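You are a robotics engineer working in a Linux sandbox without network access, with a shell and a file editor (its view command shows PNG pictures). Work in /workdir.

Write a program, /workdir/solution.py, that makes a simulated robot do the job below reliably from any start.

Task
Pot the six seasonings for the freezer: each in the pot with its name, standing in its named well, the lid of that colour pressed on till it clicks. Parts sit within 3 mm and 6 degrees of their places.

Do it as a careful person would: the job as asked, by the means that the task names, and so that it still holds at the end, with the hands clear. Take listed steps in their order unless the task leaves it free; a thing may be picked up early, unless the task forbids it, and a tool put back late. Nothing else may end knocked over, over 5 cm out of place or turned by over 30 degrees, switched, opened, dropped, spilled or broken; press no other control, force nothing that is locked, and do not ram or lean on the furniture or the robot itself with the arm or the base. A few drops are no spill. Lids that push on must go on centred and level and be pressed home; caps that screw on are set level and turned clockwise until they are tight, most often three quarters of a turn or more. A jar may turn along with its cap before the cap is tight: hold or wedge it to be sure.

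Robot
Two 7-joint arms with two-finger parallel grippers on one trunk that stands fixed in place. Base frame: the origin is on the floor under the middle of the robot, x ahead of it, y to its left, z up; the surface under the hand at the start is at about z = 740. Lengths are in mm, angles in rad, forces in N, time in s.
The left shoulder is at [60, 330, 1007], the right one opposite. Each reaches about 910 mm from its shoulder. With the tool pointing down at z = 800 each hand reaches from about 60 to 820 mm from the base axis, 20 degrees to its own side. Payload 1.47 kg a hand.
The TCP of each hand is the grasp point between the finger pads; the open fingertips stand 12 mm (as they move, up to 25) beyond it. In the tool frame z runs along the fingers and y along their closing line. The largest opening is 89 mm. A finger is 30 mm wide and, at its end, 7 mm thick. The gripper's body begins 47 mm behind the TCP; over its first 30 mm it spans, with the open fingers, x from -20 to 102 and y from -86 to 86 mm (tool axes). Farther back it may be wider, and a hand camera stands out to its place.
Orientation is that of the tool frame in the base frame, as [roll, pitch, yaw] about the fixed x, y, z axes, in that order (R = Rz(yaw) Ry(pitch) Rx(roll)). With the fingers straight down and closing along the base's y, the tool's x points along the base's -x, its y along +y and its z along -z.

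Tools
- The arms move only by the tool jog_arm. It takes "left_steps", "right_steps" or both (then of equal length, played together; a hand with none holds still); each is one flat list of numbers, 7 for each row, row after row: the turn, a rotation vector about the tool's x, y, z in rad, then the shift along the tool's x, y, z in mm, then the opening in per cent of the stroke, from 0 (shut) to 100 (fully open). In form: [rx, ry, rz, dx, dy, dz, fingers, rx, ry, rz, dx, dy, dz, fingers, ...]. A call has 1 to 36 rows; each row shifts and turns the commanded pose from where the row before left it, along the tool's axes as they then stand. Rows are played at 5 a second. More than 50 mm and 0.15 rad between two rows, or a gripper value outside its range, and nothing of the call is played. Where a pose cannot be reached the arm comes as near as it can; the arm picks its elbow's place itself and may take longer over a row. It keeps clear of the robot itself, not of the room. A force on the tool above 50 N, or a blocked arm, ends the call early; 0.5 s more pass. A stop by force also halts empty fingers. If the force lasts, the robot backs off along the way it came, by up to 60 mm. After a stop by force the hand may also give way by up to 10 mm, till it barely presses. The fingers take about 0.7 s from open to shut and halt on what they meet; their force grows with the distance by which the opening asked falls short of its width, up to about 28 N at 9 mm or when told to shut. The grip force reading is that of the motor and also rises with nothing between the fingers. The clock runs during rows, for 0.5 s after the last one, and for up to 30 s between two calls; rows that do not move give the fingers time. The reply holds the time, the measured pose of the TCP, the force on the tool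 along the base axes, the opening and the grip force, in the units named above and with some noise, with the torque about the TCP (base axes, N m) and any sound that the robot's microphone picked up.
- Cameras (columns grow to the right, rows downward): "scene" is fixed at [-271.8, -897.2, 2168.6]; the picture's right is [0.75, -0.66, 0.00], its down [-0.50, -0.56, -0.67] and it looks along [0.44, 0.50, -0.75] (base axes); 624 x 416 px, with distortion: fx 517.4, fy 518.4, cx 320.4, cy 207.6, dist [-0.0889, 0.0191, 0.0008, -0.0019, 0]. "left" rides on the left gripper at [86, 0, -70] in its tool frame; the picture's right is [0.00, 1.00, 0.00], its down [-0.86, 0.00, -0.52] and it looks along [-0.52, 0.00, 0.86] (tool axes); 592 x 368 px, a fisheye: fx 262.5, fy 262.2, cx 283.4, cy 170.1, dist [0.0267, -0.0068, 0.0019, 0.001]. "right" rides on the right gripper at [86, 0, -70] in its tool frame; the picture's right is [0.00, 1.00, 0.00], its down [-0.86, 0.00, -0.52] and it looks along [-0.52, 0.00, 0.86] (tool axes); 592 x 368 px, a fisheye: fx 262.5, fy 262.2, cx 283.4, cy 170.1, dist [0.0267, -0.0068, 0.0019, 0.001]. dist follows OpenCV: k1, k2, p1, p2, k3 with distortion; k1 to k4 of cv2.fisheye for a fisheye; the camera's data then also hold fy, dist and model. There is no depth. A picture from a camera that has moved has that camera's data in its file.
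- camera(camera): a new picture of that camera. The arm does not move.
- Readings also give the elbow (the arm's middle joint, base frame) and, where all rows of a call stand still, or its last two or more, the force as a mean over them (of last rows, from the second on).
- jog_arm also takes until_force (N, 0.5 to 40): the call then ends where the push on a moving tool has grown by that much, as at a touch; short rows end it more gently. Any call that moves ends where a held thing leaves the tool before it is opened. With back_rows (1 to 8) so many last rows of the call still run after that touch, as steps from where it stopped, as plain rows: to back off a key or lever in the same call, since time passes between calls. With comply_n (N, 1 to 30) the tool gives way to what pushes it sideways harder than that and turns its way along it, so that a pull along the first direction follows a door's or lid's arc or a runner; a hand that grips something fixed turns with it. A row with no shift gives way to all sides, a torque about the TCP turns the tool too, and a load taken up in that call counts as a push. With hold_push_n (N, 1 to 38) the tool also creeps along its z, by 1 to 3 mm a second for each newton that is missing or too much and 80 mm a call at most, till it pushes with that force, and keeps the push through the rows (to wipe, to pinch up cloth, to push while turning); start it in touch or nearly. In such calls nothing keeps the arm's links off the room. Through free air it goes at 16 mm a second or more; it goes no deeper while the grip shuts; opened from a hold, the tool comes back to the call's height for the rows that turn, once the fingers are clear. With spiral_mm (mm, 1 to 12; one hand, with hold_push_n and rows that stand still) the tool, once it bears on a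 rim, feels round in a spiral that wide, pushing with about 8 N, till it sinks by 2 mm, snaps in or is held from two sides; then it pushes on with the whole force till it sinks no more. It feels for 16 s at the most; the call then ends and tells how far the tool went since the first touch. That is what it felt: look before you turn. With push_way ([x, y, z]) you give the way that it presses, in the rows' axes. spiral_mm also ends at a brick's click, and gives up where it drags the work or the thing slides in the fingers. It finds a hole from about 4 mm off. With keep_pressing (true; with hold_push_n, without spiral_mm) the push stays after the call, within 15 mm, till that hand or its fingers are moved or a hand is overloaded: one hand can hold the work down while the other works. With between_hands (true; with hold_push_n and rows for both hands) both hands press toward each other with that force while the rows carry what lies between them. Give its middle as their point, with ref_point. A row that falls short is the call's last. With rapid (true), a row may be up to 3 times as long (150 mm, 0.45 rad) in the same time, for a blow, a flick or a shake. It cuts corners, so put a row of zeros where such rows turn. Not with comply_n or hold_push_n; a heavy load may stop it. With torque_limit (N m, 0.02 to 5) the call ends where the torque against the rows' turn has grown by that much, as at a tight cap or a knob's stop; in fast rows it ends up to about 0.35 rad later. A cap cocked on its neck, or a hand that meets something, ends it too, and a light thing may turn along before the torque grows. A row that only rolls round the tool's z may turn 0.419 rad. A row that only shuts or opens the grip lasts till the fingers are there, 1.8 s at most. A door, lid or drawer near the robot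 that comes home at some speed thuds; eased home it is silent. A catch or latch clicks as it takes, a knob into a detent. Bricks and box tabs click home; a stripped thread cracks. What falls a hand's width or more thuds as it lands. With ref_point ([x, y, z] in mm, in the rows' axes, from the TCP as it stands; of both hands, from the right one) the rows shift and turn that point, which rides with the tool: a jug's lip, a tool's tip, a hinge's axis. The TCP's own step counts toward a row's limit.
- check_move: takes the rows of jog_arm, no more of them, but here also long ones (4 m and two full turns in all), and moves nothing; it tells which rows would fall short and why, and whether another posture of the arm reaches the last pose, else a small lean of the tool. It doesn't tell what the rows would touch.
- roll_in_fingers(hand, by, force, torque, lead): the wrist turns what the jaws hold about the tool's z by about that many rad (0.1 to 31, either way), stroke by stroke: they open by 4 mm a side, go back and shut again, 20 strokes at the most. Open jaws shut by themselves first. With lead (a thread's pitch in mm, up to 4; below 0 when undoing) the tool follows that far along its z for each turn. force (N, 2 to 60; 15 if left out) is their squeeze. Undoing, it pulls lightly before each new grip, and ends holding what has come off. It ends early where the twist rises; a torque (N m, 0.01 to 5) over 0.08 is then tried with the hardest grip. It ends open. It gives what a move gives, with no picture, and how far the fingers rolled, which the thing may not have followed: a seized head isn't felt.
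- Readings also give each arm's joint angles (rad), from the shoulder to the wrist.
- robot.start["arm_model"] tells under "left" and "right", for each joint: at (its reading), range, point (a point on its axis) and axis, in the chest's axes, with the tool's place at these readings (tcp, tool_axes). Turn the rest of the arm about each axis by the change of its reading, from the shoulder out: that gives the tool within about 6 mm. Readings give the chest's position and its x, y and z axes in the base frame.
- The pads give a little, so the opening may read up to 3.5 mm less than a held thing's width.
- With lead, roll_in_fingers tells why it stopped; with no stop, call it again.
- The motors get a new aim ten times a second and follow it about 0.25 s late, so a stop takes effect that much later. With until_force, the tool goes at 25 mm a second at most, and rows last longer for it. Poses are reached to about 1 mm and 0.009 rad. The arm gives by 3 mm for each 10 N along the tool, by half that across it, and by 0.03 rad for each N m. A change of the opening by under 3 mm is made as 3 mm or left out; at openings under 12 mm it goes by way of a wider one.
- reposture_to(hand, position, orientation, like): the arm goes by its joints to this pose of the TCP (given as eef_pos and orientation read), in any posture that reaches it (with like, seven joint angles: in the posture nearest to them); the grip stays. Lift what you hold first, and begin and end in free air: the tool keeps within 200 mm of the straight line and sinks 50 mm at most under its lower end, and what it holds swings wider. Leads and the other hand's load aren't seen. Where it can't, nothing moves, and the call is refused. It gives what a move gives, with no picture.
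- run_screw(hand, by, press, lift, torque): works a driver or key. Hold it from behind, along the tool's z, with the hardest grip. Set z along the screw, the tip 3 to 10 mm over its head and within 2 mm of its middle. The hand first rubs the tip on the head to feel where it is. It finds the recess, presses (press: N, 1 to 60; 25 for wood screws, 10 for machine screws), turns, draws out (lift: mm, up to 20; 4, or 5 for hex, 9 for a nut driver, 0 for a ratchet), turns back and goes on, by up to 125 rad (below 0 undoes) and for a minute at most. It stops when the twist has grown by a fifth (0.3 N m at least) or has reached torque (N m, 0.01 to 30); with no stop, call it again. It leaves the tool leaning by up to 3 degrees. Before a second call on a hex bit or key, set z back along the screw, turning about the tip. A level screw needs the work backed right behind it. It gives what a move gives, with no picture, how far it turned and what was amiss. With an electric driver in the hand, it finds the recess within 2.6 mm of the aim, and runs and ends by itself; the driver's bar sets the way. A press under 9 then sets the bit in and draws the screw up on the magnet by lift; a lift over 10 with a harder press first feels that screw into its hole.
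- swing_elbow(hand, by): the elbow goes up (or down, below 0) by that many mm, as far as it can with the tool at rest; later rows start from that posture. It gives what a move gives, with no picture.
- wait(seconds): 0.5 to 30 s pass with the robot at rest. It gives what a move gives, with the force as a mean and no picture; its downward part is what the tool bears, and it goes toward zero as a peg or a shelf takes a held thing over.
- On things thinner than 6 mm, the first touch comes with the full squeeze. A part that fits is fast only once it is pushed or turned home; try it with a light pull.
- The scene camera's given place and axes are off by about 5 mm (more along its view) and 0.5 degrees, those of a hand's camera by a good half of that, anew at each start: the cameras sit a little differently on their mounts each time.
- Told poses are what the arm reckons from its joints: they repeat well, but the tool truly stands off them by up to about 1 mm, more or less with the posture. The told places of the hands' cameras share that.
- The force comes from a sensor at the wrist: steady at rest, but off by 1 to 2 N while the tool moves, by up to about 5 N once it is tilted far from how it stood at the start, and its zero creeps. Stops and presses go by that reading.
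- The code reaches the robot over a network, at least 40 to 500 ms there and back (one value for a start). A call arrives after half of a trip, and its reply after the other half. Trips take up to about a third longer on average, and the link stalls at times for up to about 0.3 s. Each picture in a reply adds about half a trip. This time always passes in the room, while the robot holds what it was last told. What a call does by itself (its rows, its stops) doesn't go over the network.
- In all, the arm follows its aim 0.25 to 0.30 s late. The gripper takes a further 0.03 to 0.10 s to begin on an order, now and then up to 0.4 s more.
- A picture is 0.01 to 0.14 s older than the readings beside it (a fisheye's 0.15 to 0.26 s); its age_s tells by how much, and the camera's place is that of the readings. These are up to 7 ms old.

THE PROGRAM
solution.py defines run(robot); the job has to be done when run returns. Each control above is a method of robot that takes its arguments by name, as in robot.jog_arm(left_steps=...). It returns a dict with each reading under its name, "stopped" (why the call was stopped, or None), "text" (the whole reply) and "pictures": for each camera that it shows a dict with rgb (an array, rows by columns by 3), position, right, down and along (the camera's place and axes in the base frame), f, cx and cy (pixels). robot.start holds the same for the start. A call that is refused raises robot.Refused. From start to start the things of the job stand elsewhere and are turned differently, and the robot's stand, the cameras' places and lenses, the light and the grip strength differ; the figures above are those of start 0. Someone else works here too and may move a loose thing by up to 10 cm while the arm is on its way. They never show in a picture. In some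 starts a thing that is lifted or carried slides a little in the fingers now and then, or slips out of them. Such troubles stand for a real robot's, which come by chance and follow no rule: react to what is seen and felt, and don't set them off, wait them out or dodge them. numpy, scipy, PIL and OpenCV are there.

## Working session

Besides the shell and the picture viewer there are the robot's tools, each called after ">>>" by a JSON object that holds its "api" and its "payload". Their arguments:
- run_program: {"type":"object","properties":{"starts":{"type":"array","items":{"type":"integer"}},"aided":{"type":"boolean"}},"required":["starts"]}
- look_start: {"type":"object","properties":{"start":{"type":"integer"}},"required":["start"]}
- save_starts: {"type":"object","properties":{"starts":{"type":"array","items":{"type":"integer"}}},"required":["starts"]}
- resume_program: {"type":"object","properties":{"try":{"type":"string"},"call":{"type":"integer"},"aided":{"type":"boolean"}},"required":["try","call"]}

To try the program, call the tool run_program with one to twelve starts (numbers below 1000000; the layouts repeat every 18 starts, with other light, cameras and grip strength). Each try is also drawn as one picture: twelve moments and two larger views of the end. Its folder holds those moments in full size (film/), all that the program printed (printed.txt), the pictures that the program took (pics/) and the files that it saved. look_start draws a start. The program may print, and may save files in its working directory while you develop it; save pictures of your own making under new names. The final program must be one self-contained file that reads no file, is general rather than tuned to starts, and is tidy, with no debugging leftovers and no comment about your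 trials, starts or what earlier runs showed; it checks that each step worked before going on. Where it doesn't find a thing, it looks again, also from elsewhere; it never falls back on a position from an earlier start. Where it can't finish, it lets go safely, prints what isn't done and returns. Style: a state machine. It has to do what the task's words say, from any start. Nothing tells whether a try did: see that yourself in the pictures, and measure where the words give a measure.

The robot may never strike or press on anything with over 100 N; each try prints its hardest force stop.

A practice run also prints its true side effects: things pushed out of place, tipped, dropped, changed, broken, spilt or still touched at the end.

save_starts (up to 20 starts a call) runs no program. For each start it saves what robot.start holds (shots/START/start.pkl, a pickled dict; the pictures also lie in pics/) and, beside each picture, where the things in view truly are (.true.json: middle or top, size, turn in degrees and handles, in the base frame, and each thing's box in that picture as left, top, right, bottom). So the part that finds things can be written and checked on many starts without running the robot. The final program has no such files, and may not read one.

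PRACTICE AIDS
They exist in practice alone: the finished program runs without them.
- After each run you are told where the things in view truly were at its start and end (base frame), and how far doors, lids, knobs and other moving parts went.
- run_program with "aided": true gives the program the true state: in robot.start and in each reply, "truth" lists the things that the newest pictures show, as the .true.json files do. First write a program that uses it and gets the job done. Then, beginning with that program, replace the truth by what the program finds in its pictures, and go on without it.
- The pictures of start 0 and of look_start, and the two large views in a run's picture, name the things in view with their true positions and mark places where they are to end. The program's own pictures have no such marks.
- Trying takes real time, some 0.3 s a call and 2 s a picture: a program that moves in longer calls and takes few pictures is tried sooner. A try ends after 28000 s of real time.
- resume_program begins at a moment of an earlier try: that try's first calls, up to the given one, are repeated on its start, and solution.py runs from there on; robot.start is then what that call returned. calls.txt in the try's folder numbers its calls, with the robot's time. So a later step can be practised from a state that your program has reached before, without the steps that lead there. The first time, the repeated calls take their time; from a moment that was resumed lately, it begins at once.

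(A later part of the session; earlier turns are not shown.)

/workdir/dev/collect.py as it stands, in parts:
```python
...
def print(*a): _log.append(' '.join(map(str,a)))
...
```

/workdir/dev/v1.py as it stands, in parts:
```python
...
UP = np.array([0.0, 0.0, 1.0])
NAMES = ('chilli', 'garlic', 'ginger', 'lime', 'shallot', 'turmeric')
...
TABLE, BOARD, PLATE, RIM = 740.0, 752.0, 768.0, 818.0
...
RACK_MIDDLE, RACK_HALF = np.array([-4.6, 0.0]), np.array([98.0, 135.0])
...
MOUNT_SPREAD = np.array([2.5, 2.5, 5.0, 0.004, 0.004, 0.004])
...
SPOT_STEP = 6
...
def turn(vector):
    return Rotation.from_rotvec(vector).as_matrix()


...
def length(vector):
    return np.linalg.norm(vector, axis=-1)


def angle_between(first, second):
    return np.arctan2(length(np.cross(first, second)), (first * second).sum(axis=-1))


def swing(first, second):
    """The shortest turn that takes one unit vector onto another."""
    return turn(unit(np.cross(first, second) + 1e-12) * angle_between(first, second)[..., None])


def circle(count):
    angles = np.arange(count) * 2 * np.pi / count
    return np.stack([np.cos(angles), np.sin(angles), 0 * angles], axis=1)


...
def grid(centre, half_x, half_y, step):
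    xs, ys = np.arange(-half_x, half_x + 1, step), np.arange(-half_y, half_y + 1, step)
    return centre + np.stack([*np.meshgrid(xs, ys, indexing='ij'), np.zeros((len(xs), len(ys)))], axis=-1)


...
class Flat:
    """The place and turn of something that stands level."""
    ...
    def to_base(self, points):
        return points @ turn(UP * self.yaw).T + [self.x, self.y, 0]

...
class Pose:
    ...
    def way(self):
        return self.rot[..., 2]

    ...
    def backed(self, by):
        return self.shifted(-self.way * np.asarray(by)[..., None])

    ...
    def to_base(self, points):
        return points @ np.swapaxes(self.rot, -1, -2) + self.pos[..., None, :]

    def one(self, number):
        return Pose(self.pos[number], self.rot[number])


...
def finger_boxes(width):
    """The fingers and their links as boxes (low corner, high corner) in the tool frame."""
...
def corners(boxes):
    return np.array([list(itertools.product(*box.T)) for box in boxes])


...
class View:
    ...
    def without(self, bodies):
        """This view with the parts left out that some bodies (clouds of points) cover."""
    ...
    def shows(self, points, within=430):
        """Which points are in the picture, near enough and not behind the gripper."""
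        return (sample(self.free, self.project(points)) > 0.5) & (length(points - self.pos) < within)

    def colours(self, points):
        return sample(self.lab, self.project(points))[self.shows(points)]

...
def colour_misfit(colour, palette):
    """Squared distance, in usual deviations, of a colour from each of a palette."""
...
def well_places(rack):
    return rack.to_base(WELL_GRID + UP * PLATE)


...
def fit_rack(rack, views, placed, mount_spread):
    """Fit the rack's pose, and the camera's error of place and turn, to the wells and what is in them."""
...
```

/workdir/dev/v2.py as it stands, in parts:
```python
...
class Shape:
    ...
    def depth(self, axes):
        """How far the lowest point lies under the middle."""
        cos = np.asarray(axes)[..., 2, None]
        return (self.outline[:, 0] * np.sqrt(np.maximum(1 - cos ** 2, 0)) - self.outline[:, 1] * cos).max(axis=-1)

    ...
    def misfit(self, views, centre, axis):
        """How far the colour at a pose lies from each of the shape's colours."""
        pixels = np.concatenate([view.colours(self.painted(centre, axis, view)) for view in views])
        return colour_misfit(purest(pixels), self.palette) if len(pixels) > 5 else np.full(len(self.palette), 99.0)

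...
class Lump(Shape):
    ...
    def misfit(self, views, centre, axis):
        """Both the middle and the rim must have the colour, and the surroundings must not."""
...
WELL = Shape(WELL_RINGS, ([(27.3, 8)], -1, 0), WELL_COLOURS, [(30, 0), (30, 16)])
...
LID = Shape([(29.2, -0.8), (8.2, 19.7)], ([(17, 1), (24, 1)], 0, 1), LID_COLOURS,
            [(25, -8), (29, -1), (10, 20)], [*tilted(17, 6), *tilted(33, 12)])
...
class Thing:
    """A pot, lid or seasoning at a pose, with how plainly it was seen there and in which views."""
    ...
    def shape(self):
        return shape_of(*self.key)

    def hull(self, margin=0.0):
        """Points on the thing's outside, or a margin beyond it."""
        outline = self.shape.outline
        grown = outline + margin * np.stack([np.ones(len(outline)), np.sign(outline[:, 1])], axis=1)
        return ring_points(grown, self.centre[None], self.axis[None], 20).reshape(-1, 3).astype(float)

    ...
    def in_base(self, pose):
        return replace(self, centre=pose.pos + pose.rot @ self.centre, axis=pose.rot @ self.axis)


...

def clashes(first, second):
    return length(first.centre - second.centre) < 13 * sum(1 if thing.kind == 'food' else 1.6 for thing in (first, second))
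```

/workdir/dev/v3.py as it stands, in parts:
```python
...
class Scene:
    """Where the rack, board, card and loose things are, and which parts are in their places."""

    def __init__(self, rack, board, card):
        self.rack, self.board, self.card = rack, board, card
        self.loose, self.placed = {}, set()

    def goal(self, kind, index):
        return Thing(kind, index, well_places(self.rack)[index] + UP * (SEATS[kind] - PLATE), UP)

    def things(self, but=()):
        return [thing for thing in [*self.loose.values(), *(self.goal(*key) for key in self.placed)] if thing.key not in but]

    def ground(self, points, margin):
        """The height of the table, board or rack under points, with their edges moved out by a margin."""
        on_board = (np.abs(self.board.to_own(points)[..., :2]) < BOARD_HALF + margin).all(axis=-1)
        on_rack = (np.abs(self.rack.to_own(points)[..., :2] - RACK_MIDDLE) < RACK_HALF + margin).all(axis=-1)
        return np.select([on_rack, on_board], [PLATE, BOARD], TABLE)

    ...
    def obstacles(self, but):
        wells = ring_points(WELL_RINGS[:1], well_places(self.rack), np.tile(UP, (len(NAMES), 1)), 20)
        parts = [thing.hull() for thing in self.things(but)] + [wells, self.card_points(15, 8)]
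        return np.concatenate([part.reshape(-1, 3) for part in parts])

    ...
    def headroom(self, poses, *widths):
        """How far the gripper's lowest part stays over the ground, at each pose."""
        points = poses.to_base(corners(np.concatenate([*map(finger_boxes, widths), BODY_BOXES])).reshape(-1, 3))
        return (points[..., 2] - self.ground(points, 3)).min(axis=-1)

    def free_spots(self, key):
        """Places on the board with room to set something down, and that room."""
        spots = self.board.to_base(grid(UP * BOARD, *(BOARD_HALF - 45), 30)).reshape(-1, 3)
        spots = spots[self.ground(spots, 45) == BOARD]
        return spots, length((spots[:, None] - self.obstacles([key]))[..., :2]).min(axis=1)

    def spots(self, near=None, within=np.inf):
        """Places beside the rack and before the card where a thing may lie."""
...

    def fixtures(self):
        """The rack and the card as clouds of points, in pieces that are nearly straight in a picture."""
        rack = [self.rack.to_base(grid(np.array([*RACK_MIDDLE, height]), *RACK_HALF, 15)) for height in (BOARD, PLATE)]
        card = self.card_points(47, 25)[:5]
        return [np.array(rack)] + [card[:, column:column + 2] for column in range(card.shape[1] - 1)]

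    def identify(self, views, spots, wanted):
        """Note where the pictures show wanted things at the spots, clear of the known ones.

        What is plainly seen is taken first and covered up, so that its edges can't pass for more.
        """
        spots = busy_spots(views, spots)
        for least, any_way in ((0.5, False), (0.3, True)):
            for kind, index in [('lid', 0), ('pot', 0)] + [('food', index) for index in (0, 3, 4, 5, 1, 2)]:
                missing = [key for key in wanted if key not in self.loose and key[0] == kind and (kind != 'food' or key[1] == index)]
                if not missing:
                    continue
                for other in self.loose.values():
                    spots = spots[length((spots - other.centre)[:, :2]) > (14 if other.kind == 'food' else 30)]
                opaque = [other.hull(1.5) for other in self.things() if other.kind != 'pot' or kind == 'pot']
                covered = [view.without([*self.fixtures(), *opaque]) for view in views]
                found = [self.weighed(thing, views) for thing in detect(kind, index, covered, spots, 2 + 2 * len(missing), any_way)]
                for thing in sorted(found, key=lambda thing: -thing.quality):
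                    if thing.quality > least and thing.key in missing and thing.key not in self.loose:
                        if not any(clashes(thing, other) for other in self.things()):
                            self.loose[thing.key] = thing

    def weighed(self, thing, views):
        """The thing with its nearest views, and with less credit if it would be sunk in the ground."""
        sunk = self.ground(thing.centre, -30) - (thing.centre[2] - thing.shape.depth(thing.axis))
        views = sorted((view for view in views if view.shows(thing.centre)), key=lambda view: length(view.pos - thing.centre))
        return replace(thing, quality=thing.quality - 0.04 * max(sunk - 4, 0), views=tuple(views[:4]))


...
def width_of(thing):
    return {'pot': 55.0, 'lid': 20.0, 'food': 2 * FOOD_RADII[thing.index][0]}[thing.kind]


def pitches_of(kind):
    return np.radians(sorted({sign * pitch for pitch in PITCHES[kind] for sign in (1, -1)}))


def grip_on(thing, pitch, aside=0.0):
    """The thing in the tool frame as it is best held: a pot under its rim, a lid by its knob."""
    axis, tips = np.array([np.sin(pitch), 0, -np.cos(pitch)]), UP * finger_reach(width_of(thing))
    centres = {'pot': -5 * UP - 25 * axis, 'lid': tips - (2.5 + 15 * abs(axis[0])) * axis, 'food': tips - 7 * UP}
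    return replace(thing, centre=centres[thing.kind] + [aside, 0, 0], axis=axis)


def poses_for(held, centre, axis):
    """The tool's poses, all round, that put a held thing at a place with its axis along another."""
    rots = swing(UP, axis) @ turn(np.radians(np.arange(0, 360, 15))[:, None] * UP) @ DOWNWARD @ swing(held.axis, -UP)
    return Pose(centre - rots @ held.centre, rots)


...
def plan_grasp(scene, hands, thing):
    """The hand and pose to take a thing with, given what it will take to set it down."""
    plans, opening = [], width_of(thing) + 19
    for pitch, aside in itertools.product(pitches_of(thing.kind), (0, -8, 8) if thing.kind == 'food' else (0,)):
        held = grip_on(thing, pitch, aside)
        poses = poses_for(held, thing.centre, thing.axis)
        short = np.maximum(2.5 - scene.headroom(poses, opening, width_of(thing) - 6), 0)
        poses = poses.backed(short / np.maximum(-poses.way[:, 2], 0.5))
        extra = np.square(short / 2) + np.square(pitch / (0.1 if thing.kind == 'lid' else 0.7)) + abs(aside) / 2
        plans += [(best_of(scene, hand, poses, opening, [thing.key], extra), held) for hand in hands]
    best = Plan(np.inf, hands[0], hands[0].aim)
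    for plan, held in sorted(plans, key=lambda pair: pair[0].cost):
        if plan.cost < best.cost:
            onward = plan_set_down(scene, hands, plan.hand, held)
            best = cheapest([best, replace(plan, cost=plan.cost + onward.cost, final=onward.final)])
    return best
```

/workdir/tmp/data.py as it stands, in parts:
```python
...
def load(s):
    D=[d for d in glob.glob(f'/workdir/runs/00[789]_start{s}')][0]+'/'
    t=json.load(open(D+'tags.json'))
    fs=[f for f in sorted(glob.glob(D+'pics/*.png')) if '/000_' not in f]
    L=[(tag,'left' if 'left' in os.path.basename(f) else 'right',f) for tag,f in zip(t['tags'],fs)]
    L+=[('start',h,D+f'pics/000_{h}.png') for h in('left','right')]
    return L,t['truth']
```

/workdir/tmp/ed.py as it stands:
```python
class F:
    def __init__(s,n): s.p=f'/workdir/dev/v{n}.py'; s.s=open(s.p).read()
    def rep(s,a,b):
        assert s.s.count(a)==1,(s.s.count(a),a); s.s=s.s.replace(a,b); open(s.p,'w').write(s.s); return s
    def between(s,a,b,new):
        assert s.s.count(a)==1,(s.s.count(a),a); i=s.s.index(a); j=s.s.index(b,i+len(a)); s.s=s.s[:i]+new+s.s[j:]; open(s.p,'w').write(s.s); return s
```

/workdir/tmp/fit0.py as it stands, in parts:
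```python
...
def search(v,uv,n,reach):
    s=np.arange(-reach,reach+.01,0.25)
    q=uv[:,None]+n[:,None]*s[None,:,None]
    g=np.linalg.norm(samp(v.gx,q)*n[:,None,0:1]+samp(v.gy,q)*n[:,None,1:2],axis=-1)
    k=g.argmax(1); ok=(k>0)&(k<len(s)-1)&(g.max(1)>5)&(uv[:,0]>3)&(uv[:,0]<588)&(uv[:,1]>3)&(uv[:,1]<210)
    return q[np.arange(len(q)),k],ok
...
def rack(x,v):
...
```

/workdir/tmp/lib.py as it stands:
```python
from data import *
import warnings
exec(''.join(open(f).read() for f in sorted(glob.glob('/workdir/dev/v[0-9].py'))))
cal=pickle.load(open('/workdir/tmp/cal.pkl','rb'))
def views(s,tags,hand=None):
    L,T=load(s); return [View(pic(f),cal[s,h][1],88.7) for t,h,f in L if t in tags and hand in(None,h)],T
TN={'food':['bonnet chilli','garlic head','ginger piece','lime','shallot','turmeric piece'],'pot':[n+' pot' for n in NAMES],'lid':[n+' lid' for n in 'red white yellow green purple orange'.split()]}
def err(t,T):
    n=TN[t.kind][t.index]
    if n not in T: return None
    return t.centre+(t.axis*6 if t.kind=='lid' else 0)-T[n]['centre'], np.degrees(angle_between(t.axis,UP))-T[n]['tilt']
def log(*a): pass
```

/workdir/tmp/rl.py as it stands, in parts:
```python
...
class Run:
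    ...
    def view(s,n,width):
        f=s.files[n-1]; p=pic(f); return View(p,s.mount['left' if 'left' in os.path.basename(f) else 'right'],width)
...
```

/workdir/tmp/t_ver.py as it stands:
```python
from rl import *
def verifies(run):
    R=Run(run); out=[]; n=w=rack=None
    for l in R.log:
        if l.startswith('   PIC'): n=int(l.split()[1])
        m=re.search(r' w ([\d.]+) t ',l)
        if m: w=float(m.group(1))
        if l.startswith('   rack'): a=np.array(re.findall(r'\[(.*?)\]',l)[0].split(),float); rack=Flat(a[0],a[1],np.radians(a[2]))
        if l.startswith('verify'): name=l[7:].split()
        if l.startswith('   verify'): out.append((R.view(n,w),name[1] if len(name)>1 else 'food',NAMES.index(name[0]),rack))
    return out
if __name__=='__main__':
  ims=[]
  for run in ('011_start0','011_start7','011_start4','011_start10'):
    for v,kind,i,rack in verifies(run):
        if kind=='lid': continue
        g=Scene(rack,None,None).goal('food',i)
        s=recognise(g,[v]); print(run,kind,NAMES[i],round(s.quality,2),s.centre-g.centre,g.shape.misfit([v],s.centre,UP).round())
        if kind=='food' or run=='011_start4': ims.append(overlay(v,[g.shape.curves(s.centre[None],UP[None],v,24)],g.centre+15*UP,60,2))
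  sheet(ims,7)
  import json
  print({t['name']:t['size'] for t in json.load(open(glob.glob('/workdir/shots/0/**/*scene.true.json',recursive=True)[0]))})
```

```bash
cd /workdir && python - <<'E'
import glob,re,numpy as np,collections
S=collections.defaultdict(list)
for f in glob.glob('runs/016*/log.txt')+glob.glob('runs/015*/log.txt'):
    for l in open(f):
        m=re.match(r'   verify (\w+)( pot| lid)? \[.*?\] tilt (\d+) q ([-\d.]+)(?: <.*?>)? \[(.*?)\] \[(.*?)\]',l)
        if m: S[m.group(2) or 'food'].append((float(m.group(4)),int(m.group(3)),*map(float,m.group(5).split())))
        m=re.match(r'   rack \[.*?\] ([\d.]+)',l)
        if m: S['rack'].append((float(m.group(1)),))
        m=re.match(r'   alone (\w+)( pot| lid)? \[.*?\] tilt (\d+) q ([-\d.]+)',l)
        if m: S['alone'+(m.group(2) or 'food')].append((float(m.group(4)),))
np.set_printoptions(precision=2,suppress=True)
for k,v in S.items(): print(k,len(v)); print(np.percentile(np.array(v),[0,2,10,50,90,98,100],axis=0).T)
E
cat tmp/t_plan.py; sed -n 700,760p runs/016_start12/log.txt | sed -E "s/'push_way': \[[^]]*\]//; s/ +/ /g" | cut -c1-330
```

```text
alone pot 104
[[0.38 0.46 0.5  0.57 0.64 0.71 0.72]]
rack 329
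[[0.46 0.5  0.53 0.61 0.73 0.81 0.85]]
 pot 99
[[ 0.29  0.35  0.39  0.52  0.61  0.65  0.68]
 [ 0.    0.    0.    1.    2.    3.24 12.  ]
 [-3.22 -2.65 -1.23  0.35  1.44  2.01  2.37]
 [-4.71 -2.29 -1.49 -0.36  0.82  2.27  5.31]
 [-4.41 -0.04  0.    0.    3.52  4.22  4.59]]
alonefood 100
[[0.31 0.34 0.37 0.7  0.7  0.7  0.7 ]]
food 96
[[ 0.45  0.49  0.52  0.7   0.7   0.7   0.7 ]
 [ 0.    0.    0.    0.    0.    0.    0.  ]
 [-9.33 -7.5  -6.2  -1.12  6.4   8.14  9.2 ]
 [-7.81 -6.39 -5.13  0.35  5.46  7.22  7.74]
 [-5.99 -5.   -2.94 -0.2   3.33  4.01  7.71]]
alone lid 113
[[0.56 0.63 0.66 0.77 0.88 0.96 0.99]]
 lid 92
[[ 0.48  0.51  0.6   0.74  0.88  0.95  0.98]
 [ 0.    1.    1.    1.    2.    3.    4.  ]
 [-1.84 -1.52 -0.87  0.15  0.96  1.81  3.39]
 [-2.17 -1.87 -1.17 -0.23  0.65  1.34  1.41]
 [-3.5  -1.15 -0.65  0.23  1.12  1.58  2.19]]
from lib import *
F={**pickle.load(open('found0.pkl','rb')),**pickle.load(open('found1.pkl','rb'))}
class R: start=pickle.load(open('/workdir/shots/0/start.pkl','rb'))
for s in range(int(sys.argv[1]),18,2):
    f=F[s]; sc=Scene(Flat(**f['rack']),Flat(**f['board']),f['card'] and Flat(**f['card'])); sc.loose={k:Thing(**v) for k,v in f['got'].items()}
    hands=[Hand(R,'left'),Hand(R,'right')]
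    for h in hands: h.aim=h.rest
    line=f'{s}:'; t0=time.time()
    for kind in KINDS:
        while True:
            due=[k for k in sc.loose if k[0]==kind]
            if not due: break
            P={k:plan_grasp(sc,hands,sc.loose[k]) for k in due}; k=min(P,key=lambda k:P[k].cost); p=P[k]; th=sc.loose.pop(k)
            held=th.in_tool(p.pose); gap=sc.gaps(stacked([p.pose]),width_of(th)+19)[0]; p.hand.aim=p.pose
            if kind=='food': held=replace(held)
            q=plan_set_down(sc,hands,p.hand,held); p.hand.aim=q.pose
            lean=lambda p:round(np.degrees(angle_between(p.pose.way,-UP)))
            if p.cost>3.5 or not q.final or gap<6: line+=f'\n    {name_of(*k)} {th.centre.round()} tilt {np.degrees(angle_between(th.axis,UP)):.0f} {p.hand.name} cost {p.cost:.1f} gap {gap:.0f} lean {lean(p)} pitch {np.degrees(angle_between(held.axis,-UP)):.0f} hold {held.centre.round()} -> {"" if q.final else "RELAY "+str(q.pose.pos.round())} {q.cost:.1f} lean {lean(q)}'
            sc.placed.add(k)
        line+=''
    print(f'{time.time()-t0:.0f}s',line,flush=True)
 PIC 116 cpu 70
 alone chilli lid [ 406.4 -272.1 759.4] tilt 2 q 0.73 <err [ 0.5 -0.3 -0.6] tilt 0> joint chilli lid [ 406. -271.9 759.2] tilt 1 q 0.84 <err [ 0.1 0.1 -0.8] tilt 0>
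grasp chilli lid
 plan left 3.4 True [ 404.6 -269.24 788.52] [ 0.06 -0.11 -0.99] 3.14
 jog left 2 {} [ 400.25 -261.2 862.96] err [-0.45 -0.8 0.54] F [0.2, 0.5, 0.3] w 38.8 t 774.2 []
 jog left 10 {'until_force': 5} [ 404.6 -269.24 788.52] err [-0.2 0.34 -0.62] F [0.3, 0.3, 0.7] w 38.8 t 778.7 []
 jog left 2 {} [ 404.4 -268.9 787.9] err [ 0.3 -0.1 1.1] F [1.2, 0.4, 2.9] w 19.2 t 780.3 []
carry chilli lid
 plan left 0.1 True [578.7 131.98 849.74] [ 0.13 -0.04 -0.99] 3.24
 jog left 15 {} [578.7 131.98 890. ] err [-1.2 0.42 -0.7 ] F [0.1, 0.5, 0.5] w 19.2 t 784.4 []
align chilli lid
 PIC 117 cpu 70
 held [-0.44 0. 29.96] [ 0.14 0. -0.99] -> [-1. -0.11 30.65] [ 0.13 0. -0.99] chilli lid [581.4 130.9 860.1] tilt 0 q 0.51 <err [ 0.3 -0.1 -0.9] tilt 1> 
 rack [532.07 43.81 -2.75] 0.59
 pot off [0.64 0.63 0. ] chilli pot [583.9 130.1 793. ] tilt 0 q 1.00 <err [ 1.9 -0.9 -0. ] tilt 0>
 jog left 2 {} [580.33 130.92 885. ] err [0.77 0.08 0.1 ] F [0.0, 0.4, 0.3] w 19.2 t 786.6 []
lower chilli lid
 jog left 10 {'until_force': 5} [580.33 130.92 842.74] err [ 1.07 -0.52 11.16] F [-0.6, 0.6, 0.6] w 19.6 t 789.6 ["stopped in row 8 (left hand): the force on the tool changed by as much as was asked; the commanded pose now lies on the row's line, as far along as the tool got"]
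press chilli lid
 high 4.2
 jog left 4 {'hold_push_n': 28, , 'comply_n': 3} [581.4 130.4 853.9] err [ 2.2 -0.3 -1. ] F [-7.4, 3.6, 26.6] w 19.6 t 791.1 []
 jog left 4 {'hold_push_n': 33, , 'spiral_mm': 3} [583.6 130.1 852.9] err [-7. 2.5 -3.5] F [0.0, 2.3, 8.3] w 19.6 t 808.1 ['the left tool went since the first touch: [-6.9, 2.5, -3.7]']
 jog left 4 {'hold_push_n': 33, , 'comply_n': 3} [576.6 132.6 849.4] err [ 0.7 -0.8 -1.2] F [-4.8, 4.0, 29.9] w 19.6 t 809.6 []
 jog left 4 {'hold_push_n': 38, , 'spiral_mm': 4} [577.3 131.8 848.2] err [-8.3 2. 2.5] F [2.5, -0.3, 9.1] w 19.6 t 822.0 ['the left tool went since the first touch: [-8.6, 2.0, 2.6]']
 jog left 4 {'hold_push_n': 38, , 'comply_n': 3} [569. 133.8 850.7] err [ 5.3 -1.2 -2.1] F [-0.8, 2.1, 35.2] w 19.6 t 823.6 []
!! the lid did not click
recover chilli lid
 jog left 2 {} [574.3 132.6 890. ] err [ -8.5 2.6 -26.5] F [0.4, 0.4, 0.4] w 19.6 t 824.7 []
 jog left 2 {} [574.3 132.6 890. ] err [0. 0.2 0.5] F [0.4, 0.3, 0.4] w 19.6 t 825.9 []
carry chilli lid
 plan left 0.1 True [579.69 130.29 849.74] [ 0.13 -0.04 -0.99] 3.25
 jog left 2 {} [579.69 130.29 890. ] err [ 0.41 -0.19 0.3 ] F [0.2, 0.5, 0.5] w 19.6 t 827.3 []
align chilli lid
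 PIC 118 cpu 71
 held [-0.44 -0.11 29.96] [ 0.14 0. -0.99] -> [ 1.97 -0. 27.24] [ 0.05 -0. -1. ] chilli lid [585.8 128.1 864.7] tilt 4 q 0.64 <err [ 1.3 -0.8 1.7] tilt 4> SLID
 rack [531.77 43.91 -2.5 ] 0.61
 pot off [0.14 0.31 0. ] chilli pot [582.7 130.1 793. ] tilt 0 q 1.00 <err [ 1.7 -0.9 0. ] tilt 0>
 jog left 2 {} [579.42 130.97 885. ] err [0.38 0.43 0.1 ] F [0.4, 0.4, 0.6] w 19.6 t 829.2 []
lower chilli lid
 jog left 10 {'until_force': 5} [579.42 130.97 840.1 ] err [0.68 0.23 8.8 ] F [0.3, 0.7, 1.8] w 19.6 t 832.3 ["stopped in row 8 (left hand): the force on the tool changed by as much as was asked; the commanded pose now lies on the row's line, as far along as the tool got"]
press chilli lid
 high 1.8
 jog left 4 {'hold_push_n': 28, , 'comply_n': 3} [580.1 131.2 848.9] err [ 0.2 0.6 -2. ] F [-7.4, 3.3, 25.8] w 19.6 t 833.8 ['heard: snap']
release chilli lid
 jog left 2 {} [580.3 131.8 846.9] err [-0.4 0.4 0.4] F [0.1, 0.6, 0.8] w 34.9 t 836.2 []
 jog left 2 {} [580.3 131.8 890. ] err [ -2.5 0.2 -15.8] F [0.2, 0.4, 0.3] w 34.9 t 837.4 []
 jog left 2 {} [580.3 131.8 890. ] err [ 0. -0.2 0.5] F [0.5, 0.2, 0.4] w 34.9 t 838.5 []
verify chilli lid
 PIC 119 cpu 71
 verify chilli lid [582.7 130.8 819.4] tilt 1 q 0.75 <err [-0.1 -0.2 -0.6] tilt 0> [ 0.17 1.01 -0.65] [ 1. 305. 118. 222. 209. 28.]
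choose chilli lid
inspect None
finish None
 jog left 16 {} [ 370. 480. 1000.] err [-0.3 0.2 0.3] F [0.4, 0.3, 0.8] w 34.9 t 843.2 []
 jog right 2 {} [ 370. -480. 1000.] err [0.5 0.4 0.1] F [0.1, 0.0, -0.8] w 34.9 t 844.6 []
```

```bash
cd /workdir/tmp && cat t_ver3.py; cat data.py both.sh; cat t_all.py
```

```text
from t_ver import *
res={}
for run in sorted(os.listdir('/workdir/runs')):
    if not run.startswith('015'): continue
    done=set()
    for v,kind,i,rack in verifies(run):
        if kind=='food' or (kind,i) in done: continue
        done.add((kind,i))
        for j in range(6):
            g=Scene(rack,None,None).goal(kind,j)
            if j!=i and ((kind,j) in done or not v.shows(g.centre,230)): continue
            c,a,fit=g.shape.fit([v],g.centre,UP,LEVEL_PLAY,count=40)
            res.setdefault((kind,j==i),[]).append((fit,length(c-g.centre),g.shape.misfit([v],c,UP)[j]))
for k in sorted(res): print(k,len(res[k]),'\n',np.percentile(res[k],[0,5,50,95,100],axis=0).T)
import sys,glob,json,os,pickle,time
sys.path.insert(0,'/workdir/dev')
import numpy as np,cv2
np.set_printoptions(precision=2,suppress=True,linewidth=200)
def pic(f):
    j=json.load(open(f[:-4]+'.json')); j['rgb']=cv2.imread(f)[:,:,::-1].copy(); j['file']=f; return j
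def load(s):
    D=[d for d in glob.glob(f'/workdir/runs/00[789]_start{s}')][0]+'/'
    t=json.load(open(D+'tags.json'))
    fs=[f for f in sorted(glob.glob(D+'pics/*.png')) if '/000_' not in f]
    L=[(tag,'left' if 'left' in os.path.basename(f) else 'right',f) for tag,f in zip(t['tags'],fs)]
    L+=[('start',h,D+f'pics/000_{h}.png') for h in('left','right')]
    return L,t['truth']
export OMP_NUM_THREADS=1 OPENBLAS_NUM_THREADS=1; python $1 0 > o0.txt 2>&1 & python $1 1 > o1.txt 2>&1; wait; cat o0.txt o1.txt
from lib import *
res={}
for s in range(int(sys.argv[1]),18,2):
    vs,T=views(s,('rack','survey')); t0=time.time(); rack=right_way_round(Flat(*cal[s,'left'][0]),vs)
    board=find_board(vs,rack); card=find_card(vs,board); t2=time.time()
    sc=Scene(rack,board,card); sc.identify(vs,sc.spots(),PARTS); got=sc.loose; t5=time.time()
    line=f'{s} {t5-t2:.0f}s'
    for k in('pot','lid','food'):
        for i in range(6):
            t=got.get((k,i)); e=err(t,T) if t else None
            line+=' MISS' if not t else f' {t.quality:.2f}'+(f'(!{length(e[0]):.0f})' if e and length(e[0])>4.5 else '')
        line+=' |'
    print(line,flush=True); res[s]=dict(rack=vars(rack),board=vars(board),card=card and vars(card),got={k:vars(replace(t,views=())) for k,t in got.items()})
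pickle.dump(res,open(f'found{sys.argv[1]}.pkl','wb'))
```

```bash
cd /workdir/tmp && cat >> rl.py <<'E'
def flats(l): return [Flat(*map(float,f)) for f in re.findall(r'Flat\(x=(?:np.float\d+\()?([-\d.e]+)\)?, y=(?:np.float\d+\()?([-\d.e]+)\)?, yaw=(?:np.float\d+\()?([-\d.e]+)\)?\)',l)]
def keyof(s):
    w=s.split(); return None if w[0]=='None' else (w[1] if len(w)>1 else 'food',NAMES.index(w[0]))
def moments(r):
    """for each picture: n, state, key, scene, width"""
    sc=None; st=key=None; w={'left':88.7,'right':88.7}
    for l in r.log:
        if l.startswith('   scene'): f=flats(l)+[None]; sc=Scene(*f[:3])
        elif re.match('[a-z]',l):
            s2,k2=l.split(' ',1)
            if st=='verify' and s2=='choose': sc.placed.add(key)
            st,key=s2,keyof(k2)
        elif l.startswith('   rack'):
            a=np.array(re.search(r'\[(.*?)\]',l).group(1).split(),float)
            if float(l.split()[-1])>0.3: sc.rack=Flat(a[0],a[1],np.radians(a[2]))
        elif l.startswith('   jog'): w[l.split()[1]]=float(re.search(r' w ([\d.]+)',l).group(1))
        elif l.startswith('   PIC') and sc:
            n=int(l.split()[1]); yield n,st,key,sc,w['left' if 'left' in os.path.basename(r.files[n-1]) else 'right']
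def runs(*pre): return sorted(d for d in os.listdir('/workdir/runs') if d.startswith(pre))
E
cat > t_ver4.py <<'E'
from rl import *
res={}
for name in runs('015','016')[int(sys.argv[1])::2]:
    r=Run(name)
    for n,st,key,sc,w in moments(r):
        if st not in('verify','search_near','search_all','approach') or (st=='approach'): continue
        v=None
        for j in range(6):
            if ('pot',j) not in sc.placed or ('lid',j) in sc.placed or key==('lid',j): continue
            full=('food',j) in sc.placed or (key==('food',j) and st=='verify')
            if name=='015_start5' and j==5 and n>53: full=True
            v=v or r.view(n,w); g=sc.goal('food',j)
            if not v.shows(g.centre,260): continue
            c,a,fit=g.shape.fit([v],g.centre,UP)
            px=v.colours(grid(g.centre,18,18,2)); share=np.mean(colour_misfit(px.T,g.shape.palette)<6)
            px=v.colours(grid(c,8,8,1)); sh2=np.mean(colour_misfit(px.T,g.shape.palette)<6) if len(px) else 0
            res.setdefault((j,full),[]).append((np.degrees(angle_between(v.pos-g.centre,UP)),fit,min(g.shape.misfit([v],c,a)[0],40),share,sh2,length((c-g.centre)[:2]),c[2]-g.centre[2]))
pickle.dump(res,open(f'ver{sys.argv[1]}.pkl','wb'))
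E
bash both.sh t_ver4.py; cat > x3.py <<'E'
from lib import *
A,B=[pickle.load(open(f'ver{i}.pkl','rb')) for i in (0,1)]
for k in sorted(A):
    a=np.array(A[k]+B.get(k,[]))
    for lo,hi in((0,17),(17,35)):
        b=a[(a[:,0]>=lo)&(a[:,0]<hi)]
        if len(b): print(NAMES[k[0]],k[1],(lo,hi),len(b),*[np.percentile(b[:,c],[0,10,50,90,100]) for c in (1,2,3,4)])
E
python x3.py
```

```text
chilli False (0, 17) 1 [0.31 0.31 0.31 0.31 0.31] [40. 40. 40. 40. 40.] [0. 0. 0. 0. 0.] [0. 0. 0. 0. 0.]
chilli False (17, 35) 19 [0.36 0.39 0.45 0.5  0.51] [40. 40. 40. 40. 40.] [0.   0.   0.   0.02 0.04] [0. 0. 0. 0. 0.]
chilli True (0, 17) 27 [0.67 0.7  0.7  0.7  0.7 ] [ 0.2   0.27  0.61  5.03 40.  ] [0.33 0.43 0.52 0.55 0.63] [0.3  0.61 0.86 0.95 1.  ]
chilli True (17, 35) 34 [0.54 0.58 0.7  0.7  0.7 ] [ 0.24  0.51  2.01  9.13 26.94] [0.3  0.32 0.42 0.55 0.57] [0.36 0.43 0.75 0.91 0.99]
garlic False (0, 17) 4 [0.24 0.25 0.29 0.34 0.36] [ 8.58  8.66 10.95 13.44 13.59] [1. 1. 1. 1. 1.] [1. 1. 1. 1. 1.]
garlic False (17, 35) 21 [0.28 0.3  0.34 0.48 0.56] [ 1.97  4.52  9.07 15.63 16.7 ] [0.53 0.86 1.   1.   1.  ] [0.31 0.67 1.   1.   1.  ]
garlic True (0, 17) 30 [0.47 0.51 0.57 0.66 0.7 ] [ 2.27  3.11  5.14  9.55 13.86] [0.76 0.98 1.   1.   1.  ] [0.85 0.93 1.   1.   1.  ]
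garlic True (17, 35) 40 [0.32 0.35 0.44 0.57 0.7 ] [ 0.39  2.42  5.87 11.93 14.45] [0.81 0.96 1.   1.   1.  ] [0.85 0.96 1.   1.   1.  ]
ginger False (0, 17) 2 [0.26 0.27 0.28 0.3  0.31] [16.39 17.47 21.77 26.07 27.14] [0. 0. 0. 0. 0.] [0. 0. 0. 0. 0.]
ginger False (17, 35) 21 [0.28 0.3  0.41 0.47 0.48] [14.89 19.56 23.77 31.08 36.51] [0.   0.   0.01 0.04 0.25] [0. 0. 0. 0. 0.]
ginger True (0, 17) 31 [0.46 0.48 0.56 0.6  0.64] [0.25 0.32 0.63 2.3  4.7 ] [0.33 0.38 0.43 0.48 0.56] [0.72 0.93 1.   1.   1.  ]
ginger True (17, 35) 23 [0.36 0.41 0.5  0.61 0.64] [ 0.86  2.56  6.08 18.93 33.1 ] [0.14 0.18 0.32 0.43 0.54] [0.43 0.52 0.75 1.   1.  ]
lime False (17, 35) 17 [0.28 0.3  0.37 0.43 0.45] [30.22 31.42 34.73 37.09 38.17] [0.   0.   0.   0.02 0.04] [0. 0. 0. 0. 0.]
lime True (0, 17) 25 [0.7 0.7 0.7 0.7 0.7] [0.44 0.84 1.18 2.77 3.81] [0.57 0.57 0.61 0.67 0.78] [0.78 0.86 0.96 1.   1.  ]
lime True (17, 35) 34 [0.56 0.59 0.69 0.7  0.7 ] [0.64 0.77 1.79 5.07 8.89] [0.35 0.43 0.54 0.61 0.69] [0.55 0.67 0.91 1.   1.  ]
shallot False (0, 17) 4 [0.23 0.24 0.26 0.31 0.32] [20.14 23.42 32.37 35.6  36.43] [0. 0. 0. 0. 0.] [0. 0. 0. 0. 0.]
shallot False (17, 35) 29 [0.33 0.35 0.4  0.45 0.52] [19.15 21.04 27.94 39.19 40.  ] [0. 0. 0. 0. 0.] [0. 0. 0. 0. 0.]
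shallot True (0, 17) 26 [0.7 0.7 0.7 0.7 0.7] [0.2  0.46 0.81 2.11 2.7 ] [0.34 0.46 0.51 0.54 0.59] [0.58 0.76 0.88 0.95 0.97]
shallot True (17, 35) 58 [0.43 0.53 0.65 0.7  0.7 ] [ 0.41  0.92  2.67  6.97 12.64] [0.17 0.33 0.43 0.53 0.65] [0.12 0.52 0.85 0.98 1.  ]
turmeric False (0, 17) 8 [0.21 0.22 0.23 0.27 0.27] [40. 40. 40. 40. 40.] [0. 0. 0. 0. 0.] [0. 0. 0. 0. 0.]
turmeric False (17, 35) 35 [0.24 0.35 0.4  0.43 0.5 ] [38.15 40.   40.   40.   40.  ] [0.   0.   0.   0.01 0.02] [0. 0. 0. 0. 0.]
turmeric True (0, 17) 21 [0.4  0.43 0.52 0.56 0.58] [ 0.33  0.54  1.94 23.81 32.59] [0.24 0.27 0.34 0.36 0.37] [0.71 0.75 0.91 0.98 1.  ]
turmeric True (17, 35) 19 [0.35 0.4  0.49 0.59 0.6 ] [ 2.65  5.13 26.93 40.   40.  ] [0.07 0.11 0.23 0.3  0.33] [0.28 0.33 0.65 0.91 0.96]
```

```bash
cd /workdir/tmp && cp -r ../dev dev_bak1 && cat > e1.py <<'E'
from ed import F
F(2).rep('''def clashes(first, second):
    return length(first.centre - second.centre) < 13 * sum(1 if thing.kind == 'food' else 1.6 for thing in (first, second))''',
'''def clashes(thing, other):
    """Whether a thing would lie inside another, and not on top of the pots."""
    apart = 13 * sum(1 if kind == 'food' else 1.6 for kind in (thing.kind, other.kind))
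    return thing.centre[2] < RIM and length(thing.centre - other.centre) < apart''')
f=F(3)
f.rep('''        self.loose, self.placed = {}, set()
''','''        self.loose, self.placed = {}, set()
        self.uneven, self.empty = [], []
''')
f.rep('''    """Where the rack, board, card and loose things are, and which parts are in their places."""
''','''    """Where the rack, board, card and loose things are, and which parts are in their places.

    Uneven are the places where seasonings lay on rings; empty are those where a grasp found nothing.
    """
''')
f.rep('''        return spots, length((spots[:, None] - self.obstacles([key]))[..., :2]).min(axis=1)
''','''        return spots, length((spots[:, None] - np.array([*self.obstacles([key]), *self.uneven]))[..., :2]).min(axis=1)
''')
f.rep('''    def fixtures(self):''','''    def rack_spots(self, kind):
        """Places on the rack where a thing may have fallen: on its plate, its wells or its pots."""
        heights = [PLATE] if kind == 'food' else [PLATE, PLATE + 28, RIM + 12]
        return np.concatenate([self.rack.to_base(grid(np.array([*RACK_MIDDLE, height]), *RACK_HALF, SPOT_STEP)).reshape(-1, 3)
                               for height in heights])

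    def fixtures(self):''')
f.rep('''    def identify(self, views, spots, wanted):
        """Note where the pictures show wanted things at the spots, clear of the known ones.
''','''    def identify(self, views, spots, wanted, on_rack=False):
        """Note where the pictures show wanted things at the spots, clear of the known ones.
''')
f.rep('''                covered = [view.without([*self.fixtures(), *opaque]) for view in views]
''','''                covered = [view.without(opaque if on_rack else self.fixtures() + opaque) for view in views]
''')
f.rep('''        """The thing with its nearest views, and with less credit if it would be sunk in the ground."""
        sunk = self.ground(thing.centre, -30) - (thing.centre[2] - thing.shape.depth(thing.axis))
''','''        """The thing with its nearest views, and with less credit if it would be sunk or was not there before."""
        sunk = self.ground(thing.centre, -30) - (thing.centre[2] - thing.shape.depth(thing.axis))
        doubt = 0.04 * max(sunk - 4, 0) + 0.12 * sum(length(place - thing.centre) < 12 for place in self.empty)
''')
f.rep("quality=thing.quality - 0.04 * max(sunk - 4, 0), views","quality=thing.quality - doubt, views")
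f.rep("'food': tips - 7 * UP}","'food': tips - 11 * UP}")
f.rep('''def poses_for(held, centre, axis):
    """The tool's poses, all round, that put a held thing at a place with its axis along another."""
    rots = swing(UP, axis) @ turn(np.radians(np.arange(0, 360, 15))[:, None] * UP) @''','''def poses_for(held, centre, axis, yaw=0.0):
    """The tool's poses, all round, that put a held thing at a place with its axis along another."""
    rots = swing(UP, axis) @ turn((yaw + np.radians(np.arange(0, 360, 15))[:, None]) * UP) @''')
f.rep('''    for pitch, aside in itertools.product(pitches_of(thing.kind), (0, -8, 8) if thing.kind == 'food' else (0,)):
        held = grip_on(thing, pitch, aside)
        poses = poses_for(held, thing.centre, thing.axis)
        short = np.maximum(2.5 - scene.headroom(poses, opening, width_of(thing) - 6), 0)
        poses = poses.backed(short / np.maximum(-poses.way[:, 2], 0.5))
        extra = np.square(short / 2) + np.square(pitch / (0.1 if thing.kind == 'lid' else 0.7)) + abs(aside) / 2
''','''    grips = [(pitch, 0) for pitch in pitches_of(thing.kind)]
    if thing.kind == 'food':
        grips += [(pitch, 8 * np.sign(pitch)) for pitch, _ in grips if pitch] + [(0, aside) for aside in (-12, -8, -4, 4, 8, 12)]
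    for pitch, aside in grips:
        held = grip_on(thing, pitch, aside)
        poses = poses_for(held, thing.centre, thing.axis, scene.rack.yaw)
        short = np.maximum((1.3 if thing.kind == 'food' else 2.5) - scene.headroom(poses, opening, width_of(thing) - 6), 0)
        poses = poses.backed(short / np.maximum(-poses.way[:, 2], 0.5))
        extra = np.square(short / 2) + np.square(pitch / (0.1 if thing.kind == 'lid' else 0.7)) + abs(aside) / 2
''')
E
python e1.py && python - <<'E'
import sys; sys.path.insert(0,'/workdir/tmp')
from lib import *
t=Thing('food',5,np.array([500,0,760.]),UP)
for pitch in (0.21,-0.21):
  for aside in (8,-8):
    h=grip_on(t,pitch,aside); p=poses_for(h,t.centre,UP).one(0)
    print(pitch,aside,p.to_base(corners(finger_boxes(28)).reshape(-1,3))[:,2].min())
E
```

```text
0.21 8 744.4470822415509
0.21 -8 747.7824406390885
-0.21 8 747.7824406390929
-0.21 -8 744.4470822415553
```

```bash
cd /workdir/tmp && cat > e2.py <<'E'
from ed import F
f=F(3)
f.rep("(pitch, 8 * np.sign(pitch))","(pitch, -8 * np.sign(pitch))")
f.rep('''    def things(self, but=()):''','''    def colours_agree(self, views):
        """Whether the wells, or the lids over them, mostly show their own colours."""
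        votes = 0
        for index, well in enumerate(well_places(self.rack)):
            lidded = ('lid', index) in self.placed
            misfits = LID.misfit(views, self.goal('lid', index).centre, UP) if lidded else WELL.misfit(views, well, UP)
            votes += (misfits.min() < 12) * (1 if misfits[index] < misfits.min() + 5 else -1)
        log('   votes', votes)  #DEV
        return votes >= 0

    def things(self, but=()):''')
E
python e2.py; cat > t_vote.py <<'E'
from rl import *
import lib
V=[]
lib.log=lambda *a: V.append(a[1])
good=[];bad=[]
for name in runs('016')[int(sys.argv[1])::2]:
    r=Run(name)
    for n,st,key,sc,w in moments(r):
        if st!='align': continue
        v=r.view(n,w)
        held=Thing(*key,np.array([0,0,{'pot':20,'lid':27,'food':17}[key[0]]]),-UP)
        v=v.without([held.in_base(v.tool).hull(2)])
        sc.colours_agree([v]); good.append(V[-1]); rack=sc.rack
        for d in ((94,0),(-94,0),(0,88),(0,-88)):
            sc.rack=Flat(*rack.to_base(np.array([*d,0.]))[:2],rack.yaw); sc.colours_agree([v]); bad.append((V[-1],fit_rack(sc.rack,[v],sc.placed,MOUNT_SPREAD/100)[2]))
        sc.rack=rack
print(Counter(good)); bad=np.array(bad); print(len(bad),Counter(bad[bad[:,1]>0.3,0]))
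E
bash both.sh t_vote.py
```

```text
Counter({np.int64(3): 16, np.int64(0): 15, np.int64(2): 12, np.int64(1): 11, np.int64(-1): 5, np.int64(4): 4, np.int64(-2): 4, np.int64(5): 3, np.int64(-3): 1, np.int64(-4): 1})
288 Counter({np.float64(-2.0): 58, np.float64(-3.0): 46, np.float64(-1.0): 42, np.float64(0.0): 28, np.float64(-4.0): 26, np.float64(-5.0): 9, np.float64(-6.0): 4, np.float64(1.0): 4, np.float64(2.0): 1})
Counter({np.int64(2): 13, np.int64(1): 11, np.int64(0): 11, np.int64(3): 10, np.int64(-1): 9, np.int64(-2): 6, np.int64(4): 6, np.int64(5): 3, np.int64(-4): 2, np.int64(-3): 1})
288 Counter({np.float64(-3.0): 54, np.float64(-2.0): 53, np.float64(-1.0): 42, np.float64(0.0): 28, np.float64(-4.0): 20, np.float64(-5.0): 10, np.float64(1.0): 6, np.float64(-6.0): 3, np.float64(2.0): 1})
```

```bash
cd /workdir/tmp && cat > e3.py <<'E'
from ed import F
F(3).between('    def colours_agree(self, views):','    def things(self, but=()):','')
E
python e3.py; cat > t_vote.py <<'E'
from rl import *
bad=[]; rng=np.random.default_rng(int(sys.argv[1])); multi=[]
for name in runs('016')[int(sys.argv[1])::2]:
    r=Run(name)
    for n,st,key,sc,w in moments(r):
        if st=='verify':
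            v=r.view(n,w); multi.append((fit_rack(sc.rack,[v],sc.placed|{key},MOUNT_SPREAD/100)[2],v.shows(well_places(sc.rack),330).sum()))
        if st!='align': continue
        v=r.view(n,w)
        held=Thing(*key,np.array([0,0,{'pot':20,'lid':27,'food':17}[key[0]]]),-UP)
        v=v.without([held.in_base(v.tool).hull(2)])
        rack=sc.rack
        for k in range(4):
            d=rng.uniform(10,100)*circle(100)[rng.integers(100)]
            got,_,fit=fit_rack(Flat(*rack.to_base(d)[:2],rack.yaw+rng.normal()*.1),[v],sc.placed,MOUNT_SPREAD/100)
            bad.append((length(d),fit,np.hypot(got.x-rack.x,got.y-rack.y)))
bad=np.array(bad); w=bad[bad[:,2]>3]; print(len(bad),len(w),np.percentile(w[:,1],[10,50,75,90,95,99,100]),(w[:,1]>0.4).mean()); print(np.percentile(multi,[0,2,10,50,100],axis=0).T)
print(w[w[:,1]>0.4])
E
bash both.sh t_vote.py
```

```text
288 189 [0.09 0.26 0.4  0.47 0.5  0.56 0.59] 0.24338624338624337
[[0.4  0.46 0.55 0.63 0.82]
 [1.   1.   3.   5.   6.  ]]
[[67.33  0.48 94.41]
 [92.15  0.48 94.41]
 [83.43  0.57 87.7 ]
 [71.96  0.45 87.9 ]
 [61.44  0.41 88.69]
 [90.12  0.41 88.72]
 [62.23  0.45 86.17]
 [42.86  0.45 86.15]
 [66.62  0.43 86.03]
 [57.64  0.56 86.45]
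 [76.1   0.48 89.69]
 [74.73  0.41 88.12]
 [84.04  0.52 87.96]
 [79.54  0.56 87.79]
 [45.56  0.44 89.16]
 [16.62  0.41 30.46]
 [62.09  0.45 87.85]
 [48.04  0.42 87.78]
 [81.93  0.42 87.78]
 [81.7   0.43 87.14]
 [98.36  0.46 88.41]
 [52.86  0.41 99.34]
 [94.04  0.55 86.85]
 [90.71  0.44 89.27]
 [77.77  0.42 87.91]
 [97.8   0.59 92.73]
 [56.78  0.43 87.51]
 [84.16  0.53 87.86]
 [78.18  0.48 87.97]
 [30.39  0.48  6.17]
 [62.69  0.56 87.71]
 [51.66  0.56 87.72]
 [70.4   0.48 87.64]
 [67.27  0.46 93.42]
 [61.92  0.41 88.78]
 [48.52  0.41 88.79]
 [56.36  0.46 94.28]
 [61.14  0.48 89.41]
 [82.65  0.5  94.23]
 [69.73  0.41 94.89]
 [82.57  0.47 89.96]
 [64.15  0.42 93.18]
 [97.34  0.41 87.88]
 [96.6   0.43 88.16]
 [87.44  0.42 87.94]
 [49.19  0.5  87.76]]
288 183 [0.08 0.24 0.38 0.46 0.5  0.59 0.62] 0.17486338797814208
[[0.4  0.41 0.53 0.6  0.85]
 [1.   1.   3.   5.   6.  ]]
[[ 56.06   0.57  88.  ]
 [ 95.38   0.49  95.14]
 [ 48.1    0.47  87.76]
 [ 59.46   0.57  88.01]
 [ 80.96   0.42  94.31]
 [ 50.81   0.43  95.54]
 [ 77.53   0.41  93.84]
 [ 86.74   0.41  87.96]
 [ 85.59   0.42  93.42]
 [ 55.98   0.47  93.86]
 [ 83.77   0.46  87.93]
 [ 84.81   0.41  88.94]
 [ 51.03   0.5   93.98]
 [ 64.51   0.45  88.92]
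 [ 43.47   0.47  93.79]
 [ 87.51   0.49  88.59]
 [ 95.87   0.48  93.83]
 [ 92.38   0.43 104.92]
 [ 77.14   0.49  87.6 ]
 [ 72.22   0.43  95.42]
 [ 88.12   0.46  87.05]
 [ 45.5    0.54  87.74]
 [ 96.78   0.56  87.89]
 [ 70.81   0.62  87.6 ]
 [ 80.96   0.62  87.59]
 [ 85.06   0.5   87.94]
 [ 88.38   0.44  88.24]
 [ 90.52   0.59  89.5 ]
 [ 81.19   0.42  93.77]
 [ 96.14   0.49  86.5 ]
 [ 53.49   0.41  93.92]
 [ 96.04   0.5   94.84]]
```

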